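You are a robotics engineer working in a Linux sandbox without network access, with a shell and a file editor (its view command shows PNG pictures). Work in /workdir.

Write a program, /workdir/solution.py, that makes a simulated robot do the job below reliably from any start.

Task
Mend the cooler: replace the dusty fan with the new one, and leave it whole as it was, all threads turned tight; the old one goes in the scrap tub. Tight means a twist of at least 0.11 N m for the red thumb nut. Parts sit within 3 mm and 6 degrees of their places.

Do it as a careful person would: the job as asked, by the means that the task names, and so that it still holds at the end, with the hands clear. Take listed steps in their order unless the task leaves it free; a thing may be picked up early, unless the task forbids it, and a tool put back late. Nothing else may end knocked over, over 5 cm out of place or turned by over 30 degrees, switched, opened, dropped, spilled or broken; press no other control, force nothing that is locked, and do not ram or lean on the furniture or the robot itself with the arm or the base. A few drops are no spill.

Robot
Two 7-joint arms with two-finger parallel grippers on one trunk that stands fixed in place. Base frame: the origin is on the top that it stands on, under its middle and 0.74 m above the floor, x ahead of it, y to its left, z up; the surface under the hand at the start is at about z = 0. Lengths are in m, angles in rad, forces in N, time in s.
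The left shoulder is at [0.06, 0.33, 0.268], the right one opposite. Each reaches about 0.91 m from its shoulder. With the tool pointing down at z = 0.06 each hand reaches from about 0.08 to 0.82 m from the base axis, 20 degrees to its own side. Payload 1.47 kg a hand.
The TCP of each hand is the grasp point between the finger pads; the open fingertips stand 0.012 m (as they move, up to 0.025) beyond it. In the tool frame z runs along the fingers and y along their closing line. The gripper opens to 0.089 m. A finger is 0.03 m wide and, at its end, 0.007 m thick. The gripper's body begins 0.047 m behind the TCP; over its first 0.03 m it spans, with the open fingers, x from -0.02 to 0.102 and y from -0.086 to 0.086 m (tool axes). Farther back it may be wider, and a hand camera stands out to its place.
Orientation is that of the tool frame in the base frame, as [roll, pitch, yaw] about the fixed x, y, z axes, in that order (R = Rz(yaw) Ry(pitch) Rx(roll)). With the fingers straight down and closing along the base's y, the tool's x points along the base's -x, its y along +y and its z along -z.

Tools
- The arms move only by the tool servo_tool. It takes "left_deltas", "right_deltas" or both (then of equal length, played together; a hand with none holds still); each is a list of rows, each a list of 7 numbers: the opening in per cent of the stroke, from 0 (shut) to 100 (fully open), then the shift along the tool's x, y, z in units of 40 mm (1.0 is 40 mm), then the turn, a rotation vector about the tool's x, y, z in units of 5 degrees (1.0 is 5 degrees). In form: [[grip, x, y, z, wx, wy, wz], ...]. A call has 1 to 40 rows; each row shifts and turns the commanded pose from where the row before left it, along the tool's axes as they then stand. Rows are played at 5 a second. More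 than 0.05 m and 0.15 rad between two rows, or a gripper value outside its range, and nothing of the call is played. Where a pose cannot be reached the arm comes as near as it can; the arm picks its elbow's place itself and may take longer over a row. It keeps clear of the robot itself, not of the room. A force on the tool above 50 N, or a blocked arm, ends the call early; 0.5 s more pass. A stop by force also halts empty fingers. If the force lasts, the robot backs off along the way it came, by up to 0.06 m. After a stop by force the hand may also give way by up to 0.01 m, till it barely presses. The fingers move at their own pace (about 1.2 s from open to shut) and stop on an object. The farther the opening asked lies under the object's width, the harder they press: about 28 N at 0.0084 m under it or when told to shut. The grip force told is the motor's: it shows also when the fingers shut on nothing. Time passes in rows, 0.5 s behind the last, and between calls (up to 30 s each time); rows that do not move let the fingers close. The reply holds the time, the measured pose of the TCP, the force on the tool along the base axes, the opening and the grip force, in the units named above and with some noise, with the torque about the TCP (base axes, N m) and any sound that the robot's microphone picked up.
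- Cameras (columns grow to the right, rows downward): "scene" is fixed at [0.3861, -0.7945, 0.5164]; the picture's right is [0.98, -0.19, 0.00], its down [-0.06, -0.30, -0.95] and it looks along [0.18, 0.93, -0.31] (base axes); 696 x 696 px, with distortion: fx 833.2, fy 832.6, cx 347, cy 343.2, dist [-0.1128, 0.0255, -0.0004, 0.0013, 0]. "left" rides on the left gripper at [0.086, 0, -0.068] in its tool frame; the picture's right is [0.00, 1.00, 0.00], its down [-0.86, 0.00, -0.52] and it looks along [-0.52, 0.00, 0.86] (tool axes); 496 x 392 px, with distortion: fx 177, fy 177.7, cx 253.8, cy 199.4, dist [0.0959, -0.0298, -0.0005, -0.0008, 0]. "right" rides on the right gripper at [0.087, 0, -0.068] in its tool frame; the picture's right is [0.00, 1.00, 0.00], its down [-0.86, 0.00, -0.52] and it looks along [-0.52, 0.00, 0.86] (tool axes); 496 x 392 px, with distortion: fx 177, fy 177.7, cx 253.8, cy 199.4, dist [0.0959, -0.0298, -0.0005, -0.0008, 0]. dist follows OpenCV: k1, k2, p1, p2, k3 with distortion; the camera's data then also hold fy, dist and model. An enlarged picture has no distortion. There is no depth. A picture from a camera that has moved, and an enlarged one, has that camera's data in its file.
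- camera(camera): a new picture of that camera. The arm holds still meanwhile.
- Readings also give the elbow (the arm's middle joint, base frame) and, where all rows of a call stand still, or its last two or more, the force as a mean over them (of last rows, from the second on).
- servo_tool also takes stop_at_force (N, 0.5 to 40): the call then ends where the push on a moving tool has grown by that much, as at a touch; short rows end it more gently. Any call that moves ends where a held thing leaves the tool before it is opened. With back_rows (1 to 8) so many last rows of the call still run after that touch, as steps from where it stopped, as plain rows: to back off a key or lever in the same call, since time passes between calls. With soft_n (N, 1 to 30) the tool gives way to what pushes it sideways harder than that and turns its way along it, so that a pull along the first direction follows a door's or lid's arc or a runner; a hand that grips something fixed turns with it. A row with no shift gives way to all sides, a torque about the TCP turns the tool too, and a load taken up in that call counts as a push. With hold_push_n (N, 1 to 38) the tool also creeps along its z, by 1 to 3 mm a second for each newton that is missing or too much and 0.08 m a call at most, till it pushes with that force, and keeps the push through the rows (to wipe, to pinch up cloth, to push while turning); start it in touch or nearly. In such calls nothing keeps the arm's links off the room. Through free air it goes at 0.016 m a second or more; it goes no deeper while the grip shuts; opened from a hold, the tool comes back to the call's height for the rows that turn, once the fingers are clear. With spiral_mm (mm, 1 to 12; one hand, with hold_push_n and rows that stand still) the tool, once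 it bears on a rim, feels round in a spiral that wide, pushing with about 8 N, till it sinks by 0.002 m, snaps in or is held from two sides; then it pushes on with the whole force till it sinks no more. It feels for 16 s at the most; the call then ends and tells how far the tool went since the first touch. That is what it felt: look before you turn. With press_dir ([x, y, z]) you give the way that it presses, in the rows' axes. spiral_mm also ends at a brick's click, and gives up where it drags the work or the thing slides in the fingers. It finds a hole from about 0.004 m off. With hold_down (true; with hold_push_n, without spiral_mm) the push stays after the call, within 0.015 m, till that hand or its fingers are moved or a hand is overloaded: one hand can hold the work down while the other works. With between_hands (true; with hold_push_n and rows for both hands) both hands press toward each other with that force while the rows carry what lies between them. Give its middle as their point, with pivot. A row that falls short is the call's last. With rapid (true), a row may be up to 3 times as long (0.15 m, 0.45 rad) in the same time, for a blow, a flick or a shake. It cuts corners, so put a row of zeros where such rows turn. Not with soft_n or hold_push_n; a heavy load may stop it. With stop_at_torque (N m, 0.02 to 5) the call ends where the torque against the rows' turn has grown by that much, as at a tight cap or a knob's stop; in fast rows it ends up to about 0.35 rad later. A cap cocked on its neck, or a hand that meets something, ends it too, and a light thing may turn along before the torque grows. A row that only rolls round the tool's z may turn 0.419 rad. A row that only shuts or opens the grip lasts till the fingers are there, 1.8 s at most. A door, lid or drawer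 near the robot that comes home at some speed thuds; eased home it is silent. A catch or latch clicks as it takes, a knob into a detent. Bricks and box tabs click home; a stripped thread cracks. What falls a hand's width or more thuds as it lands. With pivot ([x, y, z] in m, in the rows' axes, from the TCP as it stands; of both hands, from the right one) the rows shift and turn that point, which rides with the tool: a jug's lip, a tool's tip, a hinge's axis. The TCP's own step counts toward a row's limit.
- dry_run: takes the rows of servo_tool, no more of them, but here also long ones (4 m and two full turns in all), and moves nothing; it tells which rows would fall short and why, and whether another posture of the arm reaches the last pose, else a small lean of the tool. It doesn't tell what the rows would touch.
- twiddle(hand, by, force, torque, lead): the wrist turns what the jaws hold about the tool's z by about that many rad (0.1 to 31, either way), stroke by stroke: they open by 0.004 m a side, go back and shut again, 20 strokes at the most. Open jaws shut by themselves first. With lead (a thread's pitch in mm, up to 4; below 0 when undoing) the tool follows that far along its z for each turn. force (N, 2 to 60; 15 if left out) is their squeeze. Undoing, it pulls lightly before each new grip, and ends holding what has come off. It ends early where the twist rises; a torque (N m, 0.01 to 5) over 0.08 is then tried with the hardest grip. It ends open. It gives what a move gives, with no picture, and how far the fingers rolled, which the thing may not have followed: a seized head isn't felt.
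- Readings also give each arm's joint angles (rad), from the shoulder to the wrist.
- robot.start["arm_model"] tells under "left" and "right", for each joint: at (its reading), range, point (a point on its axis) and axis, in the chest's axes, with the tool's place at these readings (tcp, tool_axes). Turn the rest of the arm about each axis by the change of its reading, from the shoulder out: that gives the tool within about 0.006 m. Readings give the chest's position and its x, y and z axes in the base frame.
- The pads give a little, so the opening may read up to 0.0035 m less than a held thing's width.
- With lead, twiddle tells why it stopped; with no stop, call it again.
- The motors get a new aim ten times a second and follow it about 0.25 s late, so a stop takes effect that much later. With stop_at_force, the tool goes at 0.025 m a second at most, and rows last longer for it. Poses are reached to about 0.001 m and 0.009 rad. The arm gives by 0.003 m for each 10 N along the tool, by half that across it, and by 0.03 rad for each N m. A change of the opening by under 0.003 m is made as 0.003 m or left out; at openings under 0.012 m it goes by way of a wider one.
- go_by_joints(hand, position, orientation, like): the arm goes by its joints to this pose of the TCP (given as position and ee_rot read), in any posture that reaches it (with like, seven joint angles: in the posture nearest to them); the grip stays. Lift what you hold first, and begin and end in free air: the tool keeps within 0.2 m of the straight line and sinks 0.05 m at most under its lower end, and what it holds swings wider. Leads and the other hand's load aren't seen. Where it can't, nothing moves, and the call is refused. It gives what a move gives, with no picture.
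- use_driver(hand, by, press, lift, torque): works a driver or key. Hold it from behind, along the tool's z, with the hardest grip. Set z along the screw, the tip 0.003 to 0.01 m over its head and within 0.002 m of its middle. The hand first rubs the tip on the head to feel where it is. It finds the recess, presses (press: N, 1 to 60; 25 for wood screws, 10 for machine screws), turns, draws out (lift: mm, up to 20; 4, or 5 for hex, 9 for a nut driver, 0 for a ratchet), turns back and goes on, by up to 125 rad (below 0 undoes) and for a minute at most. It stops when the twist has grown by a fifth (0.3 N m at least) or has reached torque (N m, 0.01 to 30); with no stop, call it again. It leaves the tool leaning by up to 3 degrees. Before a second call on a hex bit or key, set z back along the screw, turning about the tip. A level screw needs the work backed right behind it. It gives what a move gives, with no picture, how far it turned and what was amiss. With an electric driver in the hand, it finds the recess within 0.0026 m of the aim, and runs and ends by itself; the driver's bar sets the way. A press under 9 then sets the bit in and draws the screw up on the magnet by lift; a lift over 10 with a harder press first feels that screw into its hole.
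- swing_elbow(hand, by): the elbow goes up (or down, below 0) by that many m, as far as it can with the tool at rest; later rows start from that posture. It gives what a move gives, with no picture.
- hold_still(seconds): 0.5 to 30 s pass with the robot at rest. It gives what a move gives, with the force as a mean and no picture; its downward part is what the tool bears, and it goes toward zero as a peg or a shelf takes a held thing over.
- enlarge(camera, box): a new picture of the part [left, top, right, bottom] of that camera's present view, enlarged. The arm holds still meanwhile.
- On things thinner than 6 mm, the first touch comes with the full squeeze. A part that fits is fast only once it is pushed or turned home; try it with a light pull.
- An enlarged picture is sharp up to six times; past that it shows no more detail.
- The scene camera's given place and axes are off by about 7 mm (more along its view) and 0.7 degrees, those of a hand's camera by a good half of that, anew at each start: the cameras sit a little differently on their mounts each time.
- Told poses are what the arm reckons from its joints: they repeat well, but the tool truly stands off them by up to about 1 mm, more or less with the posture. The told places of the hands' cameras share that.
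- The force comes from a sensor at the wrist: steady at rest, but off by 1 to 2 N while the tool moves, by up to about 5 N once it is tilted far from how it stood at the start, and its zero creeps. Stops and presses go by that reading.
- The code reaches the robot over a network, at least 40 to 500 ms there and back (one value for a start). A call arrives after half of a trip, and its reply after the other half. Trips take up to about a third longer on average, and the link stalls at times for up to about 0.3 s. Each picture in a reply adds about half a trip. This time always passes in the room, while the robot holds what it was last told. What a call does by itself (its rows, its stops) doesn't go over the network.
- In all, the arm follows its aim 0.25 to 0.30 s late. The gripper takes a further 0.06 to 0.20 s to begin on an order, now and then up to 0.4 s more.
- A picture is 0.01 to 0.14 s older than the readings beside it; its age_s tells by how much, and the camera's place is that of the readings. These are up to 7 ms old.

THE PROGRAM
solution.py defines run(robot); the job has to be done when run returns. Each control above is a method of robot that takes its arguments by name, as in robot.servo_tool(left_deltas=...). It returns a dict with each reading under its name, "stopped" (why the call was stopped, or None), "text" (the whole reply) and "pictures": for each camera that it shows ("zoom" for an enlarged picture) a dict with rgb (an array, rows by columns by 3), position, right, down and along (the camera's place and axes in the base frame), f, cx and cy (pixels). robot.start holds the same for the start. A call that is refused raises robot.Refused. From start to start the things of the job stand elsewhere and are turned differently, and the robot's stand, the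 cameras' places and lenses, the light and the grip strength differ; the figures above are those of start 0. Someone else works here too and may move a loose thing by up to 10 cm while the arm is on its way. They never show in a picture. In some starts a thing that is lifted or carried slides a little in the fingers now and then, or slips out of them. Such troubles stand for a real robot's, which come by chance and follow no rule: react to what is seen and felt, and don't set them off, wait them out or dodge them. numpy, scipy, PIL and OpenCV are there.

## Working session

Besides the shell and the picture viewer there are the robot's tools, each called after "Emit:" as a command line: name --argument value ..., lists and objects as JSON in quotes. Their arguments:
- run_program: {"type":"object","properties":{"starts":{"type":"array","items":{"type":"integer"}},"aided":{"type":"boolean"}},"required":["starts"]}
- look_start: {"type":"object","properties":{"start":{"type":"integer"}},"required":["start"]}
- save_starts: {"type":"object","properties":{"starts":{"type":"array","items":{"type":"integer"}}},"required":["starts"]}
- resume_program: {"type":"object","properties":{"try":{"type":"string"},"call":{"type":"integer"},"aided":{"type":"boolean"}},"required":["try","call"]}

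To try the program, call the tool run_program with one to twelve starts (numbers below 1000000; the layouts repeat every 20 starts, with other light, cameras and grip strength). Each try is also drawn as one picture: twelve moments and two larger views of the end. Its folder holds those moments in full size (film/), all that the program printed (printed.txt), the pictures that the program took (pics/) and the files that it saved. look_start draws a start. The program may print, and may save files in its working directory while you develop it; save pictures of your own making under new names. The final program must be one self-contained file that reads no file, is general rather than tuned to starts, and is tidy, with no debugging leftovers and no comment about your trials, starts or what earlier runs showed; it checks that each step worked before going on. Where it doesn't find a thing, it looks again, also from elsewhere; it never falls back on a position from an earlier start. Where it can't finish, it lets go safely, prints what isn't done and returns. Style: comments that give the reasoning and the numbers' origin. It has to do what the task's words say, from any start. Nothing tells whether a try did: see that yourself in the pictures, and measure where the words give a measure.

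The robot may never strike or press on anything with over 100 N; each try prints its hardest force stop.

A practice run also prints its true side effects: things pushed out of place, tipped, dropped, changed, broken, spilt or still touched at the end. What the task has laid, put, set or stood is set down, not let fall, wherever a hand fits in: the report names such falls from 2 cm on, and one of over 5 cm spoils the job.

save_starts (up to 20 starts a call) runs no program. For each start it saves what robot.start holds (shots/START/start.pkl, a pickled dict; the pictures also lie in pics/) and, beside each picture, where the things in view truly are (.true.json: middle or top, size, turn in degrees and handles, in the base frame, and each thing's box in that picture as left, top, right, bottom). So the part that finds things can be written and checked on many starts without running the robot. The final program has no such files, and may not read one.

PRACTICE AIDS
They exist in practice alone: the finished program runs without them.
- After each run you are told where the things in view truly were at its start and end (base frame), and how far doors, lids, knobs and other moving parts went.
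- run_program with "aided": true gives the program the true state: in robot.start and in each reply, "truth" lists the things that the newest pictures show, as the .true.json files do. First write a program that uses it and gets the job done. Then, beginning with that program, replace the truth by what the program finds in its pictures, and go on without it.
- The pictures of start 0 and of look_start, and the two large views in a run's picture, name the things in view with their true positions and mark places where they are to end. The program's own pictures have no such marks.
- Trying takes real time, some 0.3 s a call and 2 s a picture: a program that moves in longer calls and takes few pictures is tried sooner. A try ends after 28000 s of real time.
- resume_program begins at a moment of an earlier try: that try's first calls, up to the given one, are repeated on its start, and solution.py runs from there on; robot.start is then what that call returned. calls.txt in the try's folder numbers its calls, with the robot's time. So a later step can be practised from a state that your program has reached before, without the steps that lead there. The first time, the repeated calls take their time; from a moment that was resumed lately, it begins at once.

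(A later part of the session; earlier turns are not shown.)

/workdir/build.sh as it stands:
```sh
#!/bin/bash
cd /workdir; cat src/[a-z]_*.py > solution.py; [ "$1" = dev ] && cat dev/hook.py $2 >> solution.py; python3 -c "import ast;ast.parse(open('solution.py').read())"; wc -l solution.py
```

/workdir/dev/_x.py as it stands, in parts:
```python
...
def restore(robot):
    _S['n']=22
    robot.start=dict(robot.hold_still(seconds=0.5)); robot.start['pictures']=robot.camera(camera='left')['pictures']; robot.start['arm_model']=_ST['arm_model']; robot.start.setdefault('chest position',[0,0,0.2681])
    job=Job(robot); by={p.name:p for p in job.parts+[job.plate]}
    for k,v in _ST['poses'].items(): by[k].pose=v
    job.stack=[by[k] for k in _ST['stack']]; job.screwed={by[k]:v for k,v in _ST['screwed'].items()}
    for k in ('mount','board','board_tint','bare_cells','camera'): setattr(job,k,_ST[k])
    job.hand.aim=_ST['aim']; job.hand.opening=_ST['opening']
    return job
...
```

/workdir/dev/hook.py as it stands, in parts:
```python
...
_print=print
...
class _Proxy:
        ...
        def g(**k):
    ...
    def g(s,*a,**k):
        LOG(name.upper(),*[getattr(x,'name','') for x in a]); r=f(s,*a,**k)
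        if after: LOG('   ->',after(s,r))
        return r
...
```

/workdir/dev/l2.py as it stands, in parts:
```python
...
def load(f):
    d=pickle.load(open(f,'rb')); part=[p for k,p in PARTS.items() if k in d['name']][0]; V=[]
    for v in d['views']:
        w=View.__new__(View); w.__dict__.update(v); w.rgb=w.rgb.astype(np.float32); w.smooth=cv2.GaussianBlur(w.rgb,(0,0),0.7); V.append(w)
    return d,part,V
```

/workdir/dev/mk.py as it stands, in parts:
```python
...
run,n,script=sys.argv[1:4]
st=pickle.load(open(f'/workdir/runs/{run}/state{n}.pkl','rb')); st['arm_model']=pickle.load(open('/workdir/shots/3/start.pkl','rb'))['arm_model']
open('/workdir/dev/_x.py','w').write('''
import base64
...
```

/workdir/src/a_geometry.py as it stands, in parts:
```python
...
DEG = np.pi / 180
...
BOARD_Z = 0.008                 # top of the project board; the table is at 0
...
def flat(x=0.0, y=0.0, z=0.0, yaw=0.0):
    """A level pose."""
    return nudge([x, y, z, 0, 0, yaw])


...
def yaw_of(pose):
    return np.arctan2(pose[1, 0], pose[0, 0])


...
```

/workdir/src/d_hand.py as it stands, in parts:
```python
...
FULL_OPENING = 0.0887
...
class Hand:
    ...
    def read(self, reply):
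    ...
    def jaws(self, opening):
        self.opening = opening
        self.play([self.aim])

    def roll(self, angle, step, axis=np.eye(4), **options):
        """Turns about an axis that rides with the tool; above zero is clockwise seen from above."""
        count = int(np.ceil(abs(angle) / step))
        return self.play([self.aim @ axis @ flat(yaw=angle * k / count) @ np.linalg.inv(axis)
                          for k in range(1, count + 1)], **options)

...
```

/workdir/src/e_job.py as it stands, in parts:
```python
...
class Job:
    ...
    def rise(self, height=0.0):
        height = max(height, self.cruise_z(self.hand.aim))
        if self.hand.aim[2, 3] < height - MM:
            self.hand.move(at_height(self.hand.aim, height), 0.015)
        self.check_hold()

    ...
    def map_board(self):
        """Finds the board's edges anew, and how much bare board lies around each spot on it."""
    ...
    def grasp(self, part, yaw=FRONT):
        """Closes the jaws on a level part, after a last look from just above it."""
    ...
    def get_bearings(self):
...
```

View /workdir/view/final_b.png

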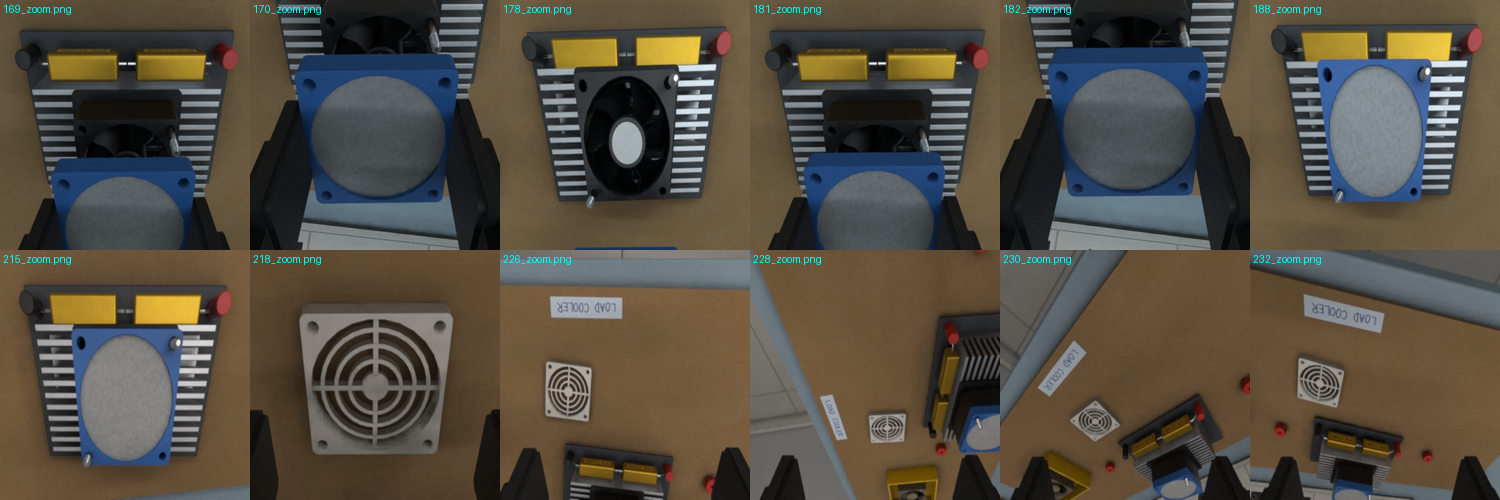

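```bash
cd /workdir; cat > dev/x_t.py <<'E'
import base64
_AM=_pk.loads(base64.b64decode(AMDATA))
def _run(robot):
    robot.start=dict(robot.hold_still(seconds=0.5)); robot.start['pictures']=robot.camera(camera='left')['pictures']; robot.start['arm_model']=_AM; robot.start.setdefault('chest position',[0,0,0.2681])
    job=Job(robot); h=job.hand; h.jaws(FULL_OPENING)
    b=[t for t in _S['truth'] if 'board' in t['name']][0]; job.board=flat(*b['centre'][:2],BOARD_Z,b['yaw']*DEG); job.map_board()
    job.stack=[job.new_fan,job.filter,job.guard]; sv=job.survey; job.survey=lambda w:sv([job.guard]); job.get_bearings()
    def yaw(n):
        robot.camera(camera='left'); c=[t for t in _S['truth'] if 'nut' in t['name'] and 'centre' in t]
        t=min(c,key=lambda t:np.linalg.norm(np.subtract(t['centre'][:2],n.pose[:2,3]))); g=[t for t in _S['truth'] if 'dummy' in t['name']][0]
        return round(t['yaw']-g['yaw'],1)
    for n in job.nuts:
        free=h.twist; job.grasp(n,45*DEG); out=[(0,yaw(n))]
        for k in range(12):
            h.roll(1*DEG,1*DEG); out.append((round(h.twist-free,2),yaw(n)))
            if out[-1][0]>0.15: break
        _print(n.name,out); h.jaws(0.034); job.rise()
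E
python3 - <<'E'
import pickle,base64
am=pickle.load(open('/workdir/shots/3/start.pkl','rb'))['arm_model']
s=open('/workdir/dev/x_t.py').read().replace('AMDATA',repr(base64.b64encode(pickle.dumps(am)))); open('/workdir/dev/_x.py','w').write(s)
E
./build.sh dev dev/_x.py; for s in 2040 5383 10888; do tail -1 runs/039_start$s/calls.txt; done
```

```text
1828 solution.py
251 909.4 s servo_tool
244 866.4 s servo_tool
304 967.9 s servo_tool
```

Emit:
resume_program --try "039_start2040" --call 251 --aided true

```text
start 2040: the program ran to its end; ended at 994 s after 80 calls; force stops 0; side effects: none; picture: runs/040_start2040/film.png
truly, at the start (base frame, m): dummy load middle [0.502, 0.3, 0.053], turned 4.0 degrees; new fan middle [0.455, 0.136, 0.021], turned -37.0 degrees; blue dust filter middle [0.502, 0.303, 0.082], turned 4.0 degrees; white finger guard middle [0.502, 0.303, 0.09], turned 4.0 degrees; red thumb nut middle [0.479, 0.276, 0.1], turned 4.0 degrees; red thumb nut middle [0.525, 0.33, 0.1], turned 4.0 degrees; dusty fan middle [0.502, 0.303, 0.066], turned 4.0 degrees; scrap tub top [0.715, 0.422, 0.012], turned 45.0 degrees; cooler leaflet middle [0.387, 0.584, 0.133], turned 35.0 degrees; yellow banana plug middle [0.14, 0.02, 0.007], turned 45.0 degrees; cooler project board middle [0.556, 0.291, 0.004], turned 45.0 degrees
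truly, at the end (base frame, m): dummy load middle [0.5, 0.303, 0.053], turned 7.0 degrees; new fan middle [0.5, 0.306, 0.065], turned -83.0 degrees; blue dust filter middle [0.5, 0.306, 0.082], turned 7.0 degrees; white finger guard middle [0.5, 0.307, 0.09], turned 7.0 degrees; red thumb nut middle [0.478, 0.278, 0.1], turned 67.0 degrees; red thumb nut middle [0.522, 0.334, 0.1], turned 98.0 degrees; dusty fan middle [0.715, 0.422, 0.025], turned 45.0 degrees; scrap tub top [0.715, 0.422, 0.012], turned 45.0 degrees; cooler project board middle [0.556, 0.291, 0.004], turned 45.0 degrees; scrap tub middle [0.715, 0.422, 0.022], turned 45.0 degrees; cooler leaflet middle [0.387, 0.584, 0.133], turned 35.0 degrees
first thumb nut [(0, 61.0), (0.07, 61.0), (0.14, 61.0), (0.11, 61.0), (0.11, 60.0), (0.09, 60.0), (0.14, 60.0), (0.12, 60.0), (0.08, 60.0), (0.06, 60.0), (0.08, 60.0), (0.05, 60.0), (0.06, 60.0)]
second thumb nut [(0, 94.0), (0.15, 94.0), (0.06, 93.0), (0.1, 93.0), (0.08, 93.0), (0.1, 92.0), (0.06, 92.0), (0.12, 92.0), (0.13, 92.0), (0.19, 91.0)]
sim time 993.5 calls 80 cpu 5
```

Emit:
resume_program --try "039_start5383" --call 244 --aided true

```text
start 5383: the program ran to its end; ended at 937 s after 69 calls; force stops 0; side effects: none; picture: runs/041_start5383/film.png
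truly, at the start (base frame, m): dummy load middle [0.593, 0.208, 0.053], turned 51.0 degrees; new fan middle [0.447, 0.235, 0.021], turned -141.0 degrees; blue dust filter middle [0.591, 0.21, 0.082], turned 51.0 degrees; white finger guard middle [0.591, 0.21, 0.09], turned 51.0 degrees; red thumb nut middle [0.595, 0.175, 0.1], turned 51.0 degrees; red thumb nut middle [0.587, 0.245, 0.1], turned 51.0 degrees; dusty fan middle [0.591, 0.21, 0.066], turned 51.0 degrees; scrap tub top [0.547, 0.418, 0.012], turned -50.0 degrees; cooler leaflet middle [0.4, 0.567, 0.133], turned 42.0 degrees; scrap tub middle [0.547, 0.418, 0.022], turned -50.0 degrees; cooler project board middle [0.552, 0.297, 0.004], turned 47.0 degrees
truly, at the end (base frame, m): dummy load middle [0.592, 0.208, 0.053], turned 51.0 degrees; new fan middle [0.59, 0.211, 0.065], turned -129.0 degrees; blue dust filter middle [0.59, 0.211, 0.082], turned 51.0 degrees; white finger guard middle [0.59, 0.211, 0.09], turned 51.0 degrees; red thumb nut middle [0.594, 0.175, 0.1], turned 62.0 degrees; red thumb nut middle [0.586, 0.245, 0.1], turned 66.0 degrees; dusty fan middle [0.547, 0.419, 0.025], turned 131.0 degrees; scrap tub top [0.547, 0.418, 0.012], turned -50.0 degrees; cooler project board middle [0.552, 0.297, 0.004], turned 47.0 degrees; scrap tub middle [0.547, 0.418, 0.022], turned -50.0 degrees; cooler leaflet middle [0.4, 0.567, 0.133], turned 42.0 degrees
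first thumb nut [(0, 12.0), (0.14, 12.0), (0.1, 11.0), (0.12, 11.0), (0.17, 11.0)]
second thumb nut [(0, 18.0), (0.08, 18.0), (0.09, 18.0), (0.14, 18.0), (0.09, 17.0), (0.08, 17.0), (0.12, 17.0), (0.13, 17.0), (0.13, 16.0), (0.13, 16.0), (0.12, 16.0), (0.08, 15.0), (0.09, 15.0)]
sim time 936.6 calls 69 cpu 5
```

```bash
cd /workdir; python3 - <<'E'
s=open('/workdir/dev/_x.py').read()
s=s[:s.index("    for n in job.nuts:")]+'''    for n in job.nuts:
        free=h.twist; job.grasp(n,45*DEG); _print(n.name,'left at',yaw(n))
        st=h.roll(-12*DEG,0.5*DEG,stop_at_torque=0.11); _print(' undo 0.11:',bool(st),yaw(n),round(h.twist-free,2))
        h.roll(-70*DEG,4*DEG); _print(' backed',yaw(n)); out=[]
        for k in range(24):
            h.roll(4*DEG,1*DEG); out.append('%d:%.2f'%(yaw(n),h.twist-free))
        _print(' ',*out); out=[]
        h.roll(-70*DEG,4*DEG)
        for T in (0.05,0.08,0.11,0.14,0.17,0.2):
            h.jaws(0.03); h.roll(-(yaw_of(h.pose)*0),1) if 0 else None; h.jaws(0.01)
            st=h.roll(70*DEG,0.6*DEG,stop_at_torque=T); out.append('%.2f:%s@%d'%(T,'stop' if st else 'no',yaw(n)))
            if not st: break
        _print(' ',*out); h.jaws(0.034); job.rise()
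'''
open('/workdir/dev/_x.py','w').write(s)
E
./build.sh dev dev/_x.py
```

```text
1835 solution.py
```

Emit:
resume_program --try "039_start5383" --call 244 --aided true

```text
start 5383: the program ran to its end; ended at 1145 s after 191 calls; force stops 0; side effects: none; picture: runs/042_start5383/film.png
truly, at the start (base frame, m): dummy load middle [0.593, 0.208, 0.053], turned 51.0 degrees; new fan middle [0.447, 0.235, 0.021], turned -141.0 degrees; blue dust filter middle [0.591, 0.21, 0.082], turned 51.0 degrees; white finger guard middle [0.591, 0.21, 0.09], turned 51.0 degrees; red thumb nut middle [0.595, 0.175, 0.1], turned 51.0 degrees; red thumb nut middle [0.587, 0.245, 0.1], turned 51.0 degrees; dusty fan middle [0.591, 0.21, 0.066], turned 51.0 degrees; scrap tub top [0.547, 0.418, 0.012], turned -50.0 degrees; cooler leaflet middle [0.4, 0.567, 0.133], turned 42.0 degrees; scrap tub middle [0.547, 0.418, 0.022], turned -50.0 degrees; cooler project board middle [0.552, 0.297, 0.004], turned 47.0 degrees
truly, at the end (base frame, m): dummy load middle [0.592, 0.208, 0.053], turned 51.0 degrees; new fan middle [0.59, 0.211, 0.065], turned -129.0 degrees; blue dust filter middle [0.59, 0.211, 0.082], turned 51.0 degrees; white finger guard middle [0.59, 0.211, 0.09], turned 51.0 degrees; red thumb nut middle [0.594, 0.175, 0.1], turned 65.0 degrees; red thumb nut middle [0.586, 0.246, 0.1], turned 69.0 degrees; dusty fan middle [0.547, 0.419, 0.025], turned 131.0 degrees; scrap tub top [0.547, 0.418, 0.012], turned -50.0 degrees; cooler project board middle [0.552, 0.297, 0.004], turned 47.0 degrees; scrap tub middle [0.547, 0.418, 0.022], turned -50.0 degrees; cooler leaflet middle [0.4, 0.567, 0.133], turned 42.0 degrees
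first thumb nut left at 12.0
 undo 0.11: True 12.0 0.13
 backed 68.0
  65:0.02 61:0.04 57:0.01 53:0.03 49:0.04 45:0.02 41:0.07 38:0.06 34:0.08 30:0.13 27:0.07 24:0.07 20:0.10 17:0.10 15:0.15 12:0.12 11:0.16 10:0.19 10:0.12 10:0.09 9:0.06 9:0.13 8:0.16 8:0.11
  0.05:stop@61 0.08:stop@50 0.11:stop@31 0.14:stop@25 0.17:stop@20 0.20:stop@14
second thumb nut left at 18.0
 undo 0.11: True 19.0 0.09
 backed 88.0
  84:0.00 80:0.02 77:0.01 73:-0.01 69:0.00 65:0.01 61:0.03 57:0.02 54:0.06 50:0.06 46:0.06 42:0.04 39:0.07 35:0.06 32:0.07 28:0.09 25:0.07 22:0.08 20:0.18 17:0.19 16:0.11 15:0.08 15:0.10 14:0.06
  0.05:stop@70 0.08:stop@52 0.11:stop@38 0.14:stop@24 0.17:stop@21 0.20:stop@18
sim time 1145.0 calls 191 cpu 6
```

```bash
cd /workdir; ./build.sh; cmp solution.py solution_v1.py && cmp solution.py runs/039_start2040/solution.py && echo identical
```

```text
1725 solution.py
identical
```

Emit:
run_program --starts '[20010,31111,42212,53313,64414,75515,86616,97717,108818,219919]'

```text
start 20010: the program ran to its end; ended at 870 s after 237 calls; force stops 0; side effects: none; picture: runs/043_start20010/film.png
truly, at the start (base frame, m): dummy load middle [0.504, 0.337, 0.053], turned 52.0 degrees; new fan middle [0.364, 0.272, 0.021], turned -66.0 degrees; blue dust filter middle [0.502, 0.339, 0.082], turned 52.0 degrees; white finger guard middle [0.502, 0.339, 0.09], turned 52.0 degrees; red thumb nut middle [0.506, 0.304, 0.1], turned 52.0 degrees; red thumb nut middle [0.497, 0.374, 0.1], turned 52.0 degrees; dusty fan middle [0.502, 0.339, 0.066], turned 52.0 degrees; scrap tub top [0.685, 0.394, 0.012], turned 45.0 degrees; cooler leaflet middle [0.325, 0.496, 0.133], turned 46.0 degrees; cooler project board middle [0.525, 0.264, 0.004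], turned 45.0 degrees; yellow banana plug middle [0.14, 0.02, 0.007], turned 45.0 degrees
truly, at the end (base frame, m): dummy load middle [0.503, 0.337, 0.053], turned 52.0 degrees; new fan middle [0.501, 0.339, 0.065], turned -38.0 degrees; blue dust filter middle [0.501, 0.34, 0.082], turned 52.0 degrees; white finger guard middle [0.501, 0.339, 0.09], turned 52.0 degrees; red thumb nut middle [0.505, 0.304, 0.1], turned 70.0 degrees; red thumb nut middle [0.496, 0.374, 0.1], turned 71.0 degrees; dusty fan middle [0.685, 0.394, 0.025], turned 45.0 degrees; scrap tub top [0.685, 0.394, 0.012], turned 45.0 degrees; cooler leaflet middle [0.325, 0.496, 0.133], turned 46.0 degrees; cooler project board middle [0.525, 0.264, 0.004], turned 45.0 degrees; scrap tub middle [0.685, 0.394, 0.022], turned 45.0 degrees
The cooler is mended.

start 31111: the program ran to its end; ended at 956 s after 239 calls; force stops 0; side effects: none; picture: runs/043_start31111/film.png
truly, at the start (base frame, m): dummy load middle [0.52, 0.35, 0.053], turned 46.0 degrees; new fan middle [0.397, 0.13, 0.021], turned -117.0 degrees; blue dust filter middle [0.518, 0.352, 0.082], turned 46.0 degrees; white finger guard middle [0.518, 0.352, 0.09], turned 46.0 degrees; red thumb nut middle [0.519, 0.317, 0.1], turned 46.0 degrees; red thumb nut middle [0.517, 0.387, 0.1], turned 46.0 degrees; dusty fan middle [0.518, 0.352, 0.066], turned 46.0 degrees; scrap tub top [0.597, 0.216, 0.012], turned 127.0 degrees; cooler leaflet middle [0.334, 0.513, 0.133], turned 44.0 degrees; scrap tub middle [0.597, 0.216, 0.022], turned 127.0 degrees; cooler project board middle [0.575, 0.322, 0.004], turned 46.0 degrees
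truly, at the end (base frame, m): dummy load middle [0.52, 0.35, 0.053], turned 46.0 degrees; new fan middle [0.519, 0.352, 0.065], turned -134.0 degrees; blue dust filter middle [0.519, 0.352, 0.082], turned 46.0 degrees; white finger guard middle [0.519, 0.352, 0.09], turned 46.0 degrees; red thumb nut middle [0.519, 0.317, 0.1], turned 100.0 degrees; red thumb nut middle [0.517, 0.387, 0.1], turned 99.0 degrees; dusty fan middle [0.597, 0.216, 0.025], turned 127.0 degrees; scrap tub top [0.597, 0.216, 0.012], turned 127.0 degrees; cooler leaflet middle [0.334, 0.513, 0.133], turned 44.0 degrees; cooler project board middle [0.575, 0.322, 0.004], turned 46.0 degrees; scrap tub middle [0.597, 0.216, 0.022], turned 127.0 degrees
The cooler is mended.

start 42212: the program ran to its end; ended at 888 s after 241 calls; force stops 0; side effects: none; picture: runs/043_start42212/film.png
truly, at the start (base frame, m): dummy load middle [0.489, 0.286, 0.053], turned 27.0 degrees; new fan middle [0.459, 0.097, 0.021], turned -107.0 degrees; blue dust filter middle [0.487, 0.288, 0.082], turned 27.0 degrees; white finger guard middle [0.487, 0.288, 0.09], turned 27.0 degrees; red thumb nut middle [0.476, 0.255, 0.1], turned 27.0 degrees; red thumb nut middle [0.499, 0.322, 0.1], turned 27.0 degrees; dusty fan middle [0.487, 0.288, 0.066], turned 27.0 degrees; scrap tub top [0.687, 0.427, 0.012], turned 45.0 degrees; cooler leaflet middle [0.293, 0.52, 0.133], turned 46.0 degrees; yellow banana plug middle [0.14, 0.02, 0.007], turned 45.0 degrees; cooler project board middle [0.529, 0.295, 0.004], turned 45.0 degrees
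truly, at the end (base frame, m): dummy load middle [0.486, 0.287, 0.053], turned 27.0 degrees; new fan middle [0.485, 0.29, 0.065], turned -63.0 degrees; blue dust filter middle [0.485, 0.29, 0.082], turned 27.0 degrees; white finger guard middle [0.485, 0.29, 0.09], turned 27.0 degrees; red thumb nut middle [0.474, 0.256, 0.1], turned 73.0 degrees; red thumb nut middle [0.496, 0.323, 0.1], turned 73.0 degrees; dusty fan middle [0.688, 0.426, 0.025], turned 46.0 degrees; scrap tub top [0.687, 0.427, 0.012], turned 45.0 degrees; cooler project board middle [0.529, 0.295, 0.004], turned 45.0 degrees; cooler leaflet middle [0.293, 0.52, 0.133], turned 46.0 degrees; scrap tub middle [0.687, 0.427, 0.022], turned 45.0 degrees
The cooler is mended.

start 53313: the program ran to its end; ended at 946 s after 246 calls; force stops 0; side effects: none; picture: runs/043_start53313/film.png
truly, at the start (base frame, m): dummy load middle [0.539, 0.183, 0.053], turned 53.0 degrees; new fan middle [0.417, 0.248, 0.021], turned -67.0 degrees; blue dust filter middle [0.537, 0.185, 0.082], turned 53.0 degrees; white finger guard middle [0.537, 0.185, 0.09], turned 53.0 degrees; red thumb nut middle [0.541, 0.15, 0.1], turned 53.0 degrees; red thumb nut middle [0.532, 0.22, 0.1], turned 53.0 degrees; dusty fan middle [0.537, 0.185, 0.066], turned 53.0 degrees; scrap tub top [0.527, 0.418, 0.012], turned -71.0 degrees; cooler leaflet middle [0.374, 0.552, 0.133], turned 43.0 degrees; scrap tub middle [0.527, 0.418, 0.022], turned -71.0 degrees; cooler project board middle [0.514, 0.27, 0.004], turned 43.0 degrees
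truly, at the end (base frame, m): dummy load middle [0.534, 0.185, 0.053], turned 55.0 degrees; new fan middle [0.532, 0.187, 0.065], turned -35.0 degrees; blue dust filter middle [0.532, 0.187, 0.082], turned 55.0 degrees; white finger guard middle [0.532, 0.187, 0.09], turned 55.0 degrees; red thumb nut middle [0.537, 0.152, 0.1], turned 67.0 degrees; red thumb nut middle [0.525, 0.222, 0.1], turned 99.0 degrees; dusty fan middle [0.528, 0.416, 0.025], turned 109.0 degrees; cooler project board middle [0.514, 0.27, 0.004], turned 43.0 degrees; scrap tub middle [0.527, 0.418, 0.022], turned -71.0 degrees; cooler leaflet middle [0.374, 0.552, 0.133], turned 43.0 degrees
The cooler is mended.

start 64414: the program ran to its end; ended at 891 s after 241 calls; force stops 0; side effects: none; picture: runs/043_start64414/film.png
truly, at the start (base frame, m): dummy load middle [0.509, 0.309, 0.053], turned 33.0 degrees; new fan middle [0.422, 0.155, 0.021], turned 129.0 degrees; blue dust filter middle [0.507, 0.311, 0.082], turned 33.0 degrees; white finger guard middle [0.507, 0.311, 0.09], turned 33.0 degrees; red thumb nut middle [0.5, 0.277, 0.1], turned 33.0 degrees; red thumb nut middle [0.514, 0.346, 0.1], turned 33.0 degrees; dusty fan middle [0.507, 0.311, 0.066], turned 33.0 degrees; scrap tub top [0.713, 0.449, 0.012], turned 45.0 degrees; cooler leaflet middle [0.327, 0.505, 0.133], turned 44.0 degrees; yellow banana plug middle [0.14, 0.02, 0.007], turned 45.0 degrees; cooler project board middle [0.554, 0.319, 0.004], turned 45.0 degrees; red banana plug middle [0.091, 0.027, 0.007], turned 45.0 degrees; blue banana plug middle [0.079, 0.072, 0.007], turned 45.0 degrees; scrap tub middle [0.713, 0.449, 0.022], turned 45.0 degrees
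truly, at the end (base frame, m): dummy load middle [0.508, 0.309, 0.053], turned 33.0 degrees; new fan middle [0.506, 0.311, 0.065], turned 123.0 degrees; blue dust filter middle [0.506, 0.311, 0.082], turned 33.0 degrees; white finger guard middle [0.507, 0.312, 0.09], turned 33.0 degrees; red thumb nut middle [0.499, 0.277, 0.1], turned 96.0 degrees; red thumb nut middle [0.514, 0.346, 0.1], turned 132.0 degrees; dusty fan middle [0.713, 0.449, 0.025], turned 45.0 degrees; scrap tub top [0.713, 0.449, 0.012], turned 45.0 degrees; cooler leaflet middle [0.327, 0.505, 0.133], turned 44.0 degrees; cooler project board middle [0.554, 0.319, 0.004], turned 45.0 degrees; scrap tub middle [0.713, 0.449, 0.022], turned 45.0 degrees
The cooler is mended.

start 75515: the program ran to its end; ended at 1196 s after 347 calls; force stops 0; side effects: none; picture: runs/043_start75515/film.png
truly, at the start (base frame, m): dummy load middle [0.468, 0.277, 0.053], turned 63.0 degrees; new fan middle [0.362, 0.056, 0.021], turned -99.0 degrees; blue dust filter middle [0.465, 0.279, 0.082], turned 63.0 degrees; white finger guard middle [0.465, 0.279, 0.09], turned 63.0 degrees; red thumb nut middle [0.476, 0.245, 0.1], turned 63.0 degrees; red thumb nut middle [0.454, 0.312, 0.1], turned 63.0 degrees; dusty fan middle [0.465, 0.279, 0.066], turned 63.0 degrees; scrap tub top [0.685, 0.395, 0.012], turned 44.0 degrees; cooler leaflet middle [0.329, 0.551, 0.133], turned 34.0 degrees; cooler project board middle [0.523, 0.267, 0.004], turned 44.0 degrees; scrap tub middle [0.685, 0.395, 0.022], turned 44.0 degrees; yellow banana plug middle [0.14, 0.02, 0.007], turned 45.0 degrees
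truly, at the end (base frame, m): dummy load middle [0.467, 0.278, 0.053], turned 63.0 degrees; new fan middle [0.465, 0.279, 0.065], turned -117.0 degrees; blue dust filter middle [0.465, 0.279, 0.082], turned 63.0 degrees; white finger guard middle [0.465, 0.279, 0.09], turned 63.0 degrees; red thumb nut middle [0.475, 0.245, 0.1], turned 123.0 degrees; red thumb nut middle [0.454, 0.313, 0.1], turned 117.0 degrees; dusty fan middle [0.687, 0.394, 0.025], turned 44.0 degrees; scrap tub top [0.685, 0.395, 0.012], turned 44.0 degrees; cooler project board middle [0.523, 0.267, 0.004], turned 44.0 degrees; cooler leaflet middle [0.329, 0.551, 0.133], turned 34.0 degrees; scrap tub middle [0.685, 0.395, 0.022], turned 44.0 degrees
Trying again: the second thumb nut slipped out of the fingers.
Trying again: the new fan slipped out of the fingers.
Trying again: the second thumb nut slipped out of the fingers.
The cooler is mended.

start 86616: the program ran to its end; ended at 856 s after 248 calls; force stops 0; side effects: none; picture: runs/043_start86616/film.png
truly, at the start (base frame, m): dummy load middle [0.587, 0.288, 0.053], turned 52.0 degrees; new fan middle [0.361, 0.279, 0.021], turned 134.0 degrees; blue dust filter middle [0.584, 0.29, 0.082], turned 52.0 degrees; white finger guard middle [0.584, 0.29, 0.09], turned 52.0 degrees; red thumb nut middle [0.589, 0.255, 0.1], turned 52.0 degrees; red thumb nut middle [0.58, 0.325, 0.1], turned 52.0 degrees; dusty fan middle [0.584, 0.29, 0.066], turned 52.0 degrees; scrap tub top [0.687, 0.42, 0.012], turned 45.0 degrees; cooler leaflet middle [0.387, 0.598, 0.133], turned 34.0 degrees; cooler project board middle [0.527, 0.29, 0.004], turned 45.0 degrees; scrap tub middle [0.687, 0.42, 0.022],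 turned 45.0 degrees
truly, at the end (base frame, m): dummy load middle [0.586, 0.288, 0.053], turned 52.0 degrees; new fan middle [0.583, 0.29, 0.065], turned 142.0 degrees; blue dust filter middle [0.583, 0.29, 0.082], turned 52.0 degrees; white finger guard middle [0.583, 0.29, 0.09], turned 52.0 degrees; red thumb nut middle [0.588, 0.255, 0.1], turned 55.0 degrees; red thumb nut middle [0.579, 0.325, 0.1], turned 100.0 degrees; dusty fan middle [0.687, 0.42, 0.025], turned 45.0 degrees; cooler project board middle [0.527, 0.29, 0.004], turned 45.0 degrees; scrap tub middle [0.687, 0.42, 0.022], turned 45.0 degrees; cooler leaflet middle [0.387, 0.598, 0.133], turned 34.0 degrees
The cooler is mended.

start 97717: the program ran to its end; ended at 914 s after 246 calls; force stops 0; side effects: none; picture: runs/043_start97717/film.png
truly, at the start (base frame, m): dummy load middle [0.48, 0.33, 0.053], turned 30.0 degrees; new fan middle [0.56, 0.227, 0.021], turned -94.0 degrees; blue dust filter middle [0.479, 0.333, 0.082], turned 30.0 degrees; white finger guard middle [0.479, 0.333, 0.09], turned 30.0 degrees; red thumb nut middle [0.47, 0.299, 0.1], turned 30.0 degrees; red thumb nut middle [0.488, 0.367, 0.1], turned 30.0 degrees; dusty fan middle [0.479, 0.333, 0.066], turned 30.0 degrees; scrap tub top [0.67, 0.384, 0.012], turned 43.0 degrees; cooler leaflet middle [0.328, 0.547, 0.133], turned 57.0 degrees; cooler project board middle [0.507, 0.258, 0.004], turned 43.0 degrees; scrap tub middle [0.67, 0.384, 0.022], turned 43.0 degrees
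truly, at the end (base frame, m): dummy load middle [0.479, 0.332, 0.053], turned 30.0 degrees; new fan middle [0.478, 0.334, 0.065], turned -60.0 degrees; blue dust filter middle [0.478, 0.334, 0.082], turned 30.0 degrees; white finger guard middle [0.478, 0.334, 0.09], turned 30.0 degrees; red thumb nut middle [0.469, 0.3, 0.1], turned 161.0 degrees; red thumb nut middle [0.487, 0.368, 0.1], turned 42.0 degrees; dusty fan middle [0.671, 0.384, 0.025], turned 44.0 degrees; scrap tub top [0.67, 0.384, 0.012], turned 43.0 degrees; cooler leaflet middle [0.328, 0.547, 0.133], turned 57.0 degrees; cooler project board middle [0.507, 0.258, 0.004], turned 43.0 degrees; scrap tub middle [0.67, 0.384, 0.022], turned 43.0 degrees
The cooler is mended.

start 108818: the program ran to its end; ended at 884 s after 253 calls; force stops 0; side effects: none; picture: runs/043_start108818/film.png
truly, at the start (base frame, m): dummy load middle [0.514, 0.344, 0.053], turned 48.0 degrees; new fan middle [0.512, 0.149, 0.021], turned -89.0 degrees; blue dust filter middle [0.511, 0.346, 0.082], turned 48.0 degrees; white finger guard middle [0.511, 0.346, 0.09], turned 48.0 degrees; red thumb nut middle [0.513, 0.31, 0.1], turned 48.0 degrees; red thumb nut middle [0.51, 0.381, 0.1], turned 48.0 degrees; dusty fan middle [0.511, 0.346, 0.066], turned 48.0 degrees; scrap tub top [0.706, 0.439, 0.012], turned 46.0 degrees; cooler leaflet middle [0.336, 0.559, 0.133], turned 44.0 degrees; cooler project board middle [0.55, 0.304, 0.004], turned 46.0 degrees; scrap tub middle [0.706, 0.439, 0.022], turned 46.0 degrees
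truly, at the end (base frame, m): dummy load middle [0.513, 0.344, 0.053], turned 48.0 degrees; new fan middle [0.511, 0.346, 0.065], turned -42.0 degrees; blue dust filter middle [0.511, 0.346, 0.082], turned 48.0 degrees; white finger guard middle [0.511, 0.346, 0.09], turned 48.0 degrees; red thumb nut middle [0.512, 0.311, 0.1], turned 102.0 degrees; red thumb nut middle [0.509, 0.381, 0.1], turned 63.0 degrees; dusty fan middle [0.707, 0.438, 0.025], turned 46.0 degrees; scrap tub top [0.706, 0.439, 0.012], turned 46.0 degrees; cooler leaflet middle [0.336, 0.559, 0.133], turned 44.0 degrees; cooler project board middle [0.55, 0.304, 0.004], turned 46.0 degrees; scrap tub middle [0.706, 0.439, 0.022], turned 46.0 degrees
The cooler is mended.

start 219919: the program ran to its end; ended at 886 s after 250 calls; force stops 0; side effects: none; picture: runs/043_start219919/film.png
truly, at the start (base frame, m): dummy load middle [0.509, 0.326, 0.053], turned 77.0 degrees; new fan middle [0.371, 0.061, 0.021], turned -97.0 degrees; blue dust filter middle [0.506, 0.327, 0.082], turned 77.0 degrees; white finger guard middle [0.506, 0.327, 0.09], turned 77.0 degrees; red thumb nut middle [0.525, 0.297, 0.1], turned 77.0 degrees; red thumb nut middle [0.488, 0.357, 0.1], turned 77.0 degrees; dusty fan middle [0.506, 0.327, 0.066], turned 77.0 degrees; scrap tub top [0.681, 0.408, 0.012], turned 46.0 degrees; cooler leaflet middle [0.337, 0.509, 0.133], turned 48.0 degrees; cooler project board middle [0.525, 0.274, 0.004], turned 46.0 degrees
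truly, at the end (base frame, m): dummy load middle [0.507, 0.326, 0.053], turned 77.0 degrees; new fan middle [0.504, 0.326, 0.065], turned -103.0 degrees; blue dust filter middle [0.504, 0.326, 0.082], turned 77.0 degrees; white finger guard middle [0.504, 0.326, 0.09], turned 77.0 degrees; red thumb nut middle [0.523, 0.297, 0.1], turned 121.0 degrees; red thumb nut middle [0.485, 0.356, 0.1], turned 98.0 degrees; dusty fan middle [0.682, 0.408, 0.025], turned 46.0 degrees; scrap tub top [0.681, 0.408, 0.012], turned 46.0 degrees; cooler leaflet middle [0.337, 0.509, 0.133], turned 48.0 degrees; cooler project board middle [0.525, 0.274, 0.004], turned 46.0 degrees; scrap tub middle [0.681, 0.408, 0.022], turned 46.0 degrees
The cooler is mended.
```

```bash
cd /workdir; python3 - <<'E'
import glob
from PIL import Image
W=Image.new('RGB',(1500,600))
for i,s in enumerate((20010,31111,42212,53313,64414,75515,86616,97717,108818,219919)):
    f=sorted(glob.glob(f'runs/043_start{s}/film/*.png'))[-1]; im=Image.open(f).convert('RGB'); w,h=im.size
    W.paste(im.crop((w//8,h//8,w,h)).resize((300,300)),(i%5*300,i//5*300))
W.save('view/final_c.png')
E
cmp solution.py runs/043_start20010/solution.py && echo same; grep -n -i "trial\|start [0-9]\|run [0-9]\|debug\|TODO\|print(" solution.py
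```

```text
same
1694:                print(f"Trying again: {mishap}.")
1719:        print("The cooler is mended.")
1721:        print(f"Stopped: {reason}. Not done: {'; '.join(step[0] for step in steps)}.")
1725:        print(f"The hand is not fully withdrawn: {mishap}.")
```

View /workdir/view/final_c.png

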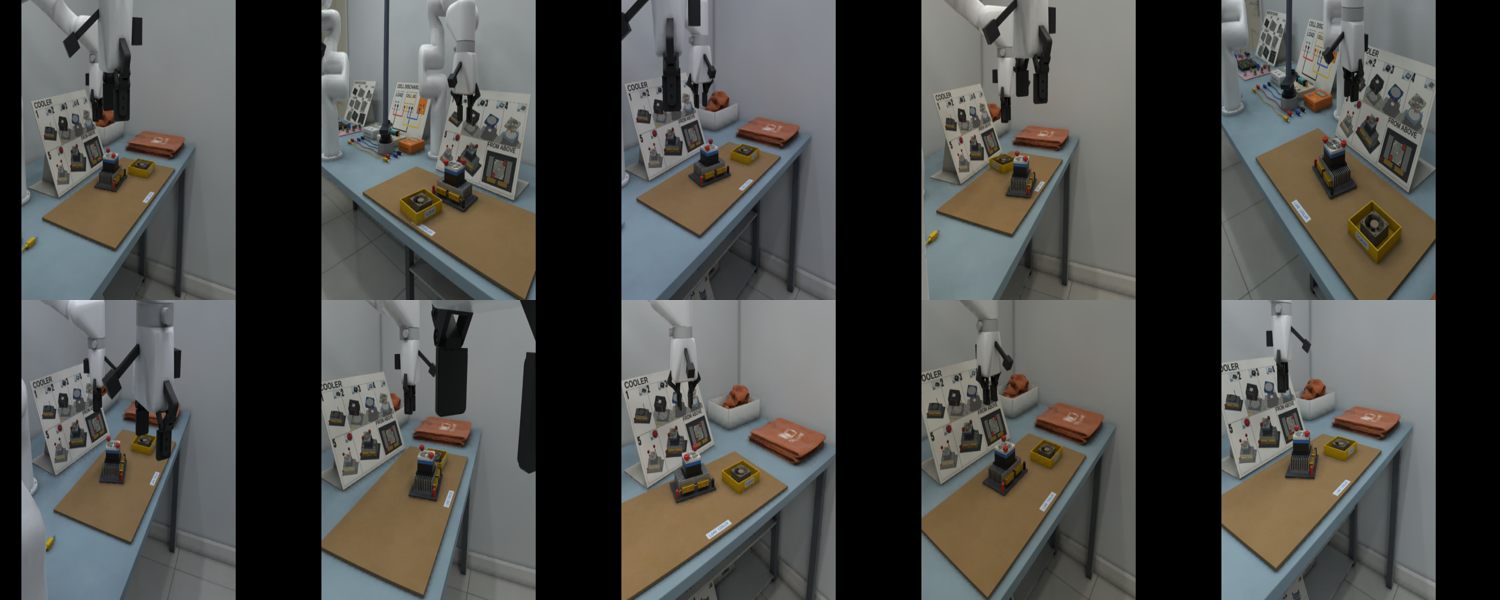

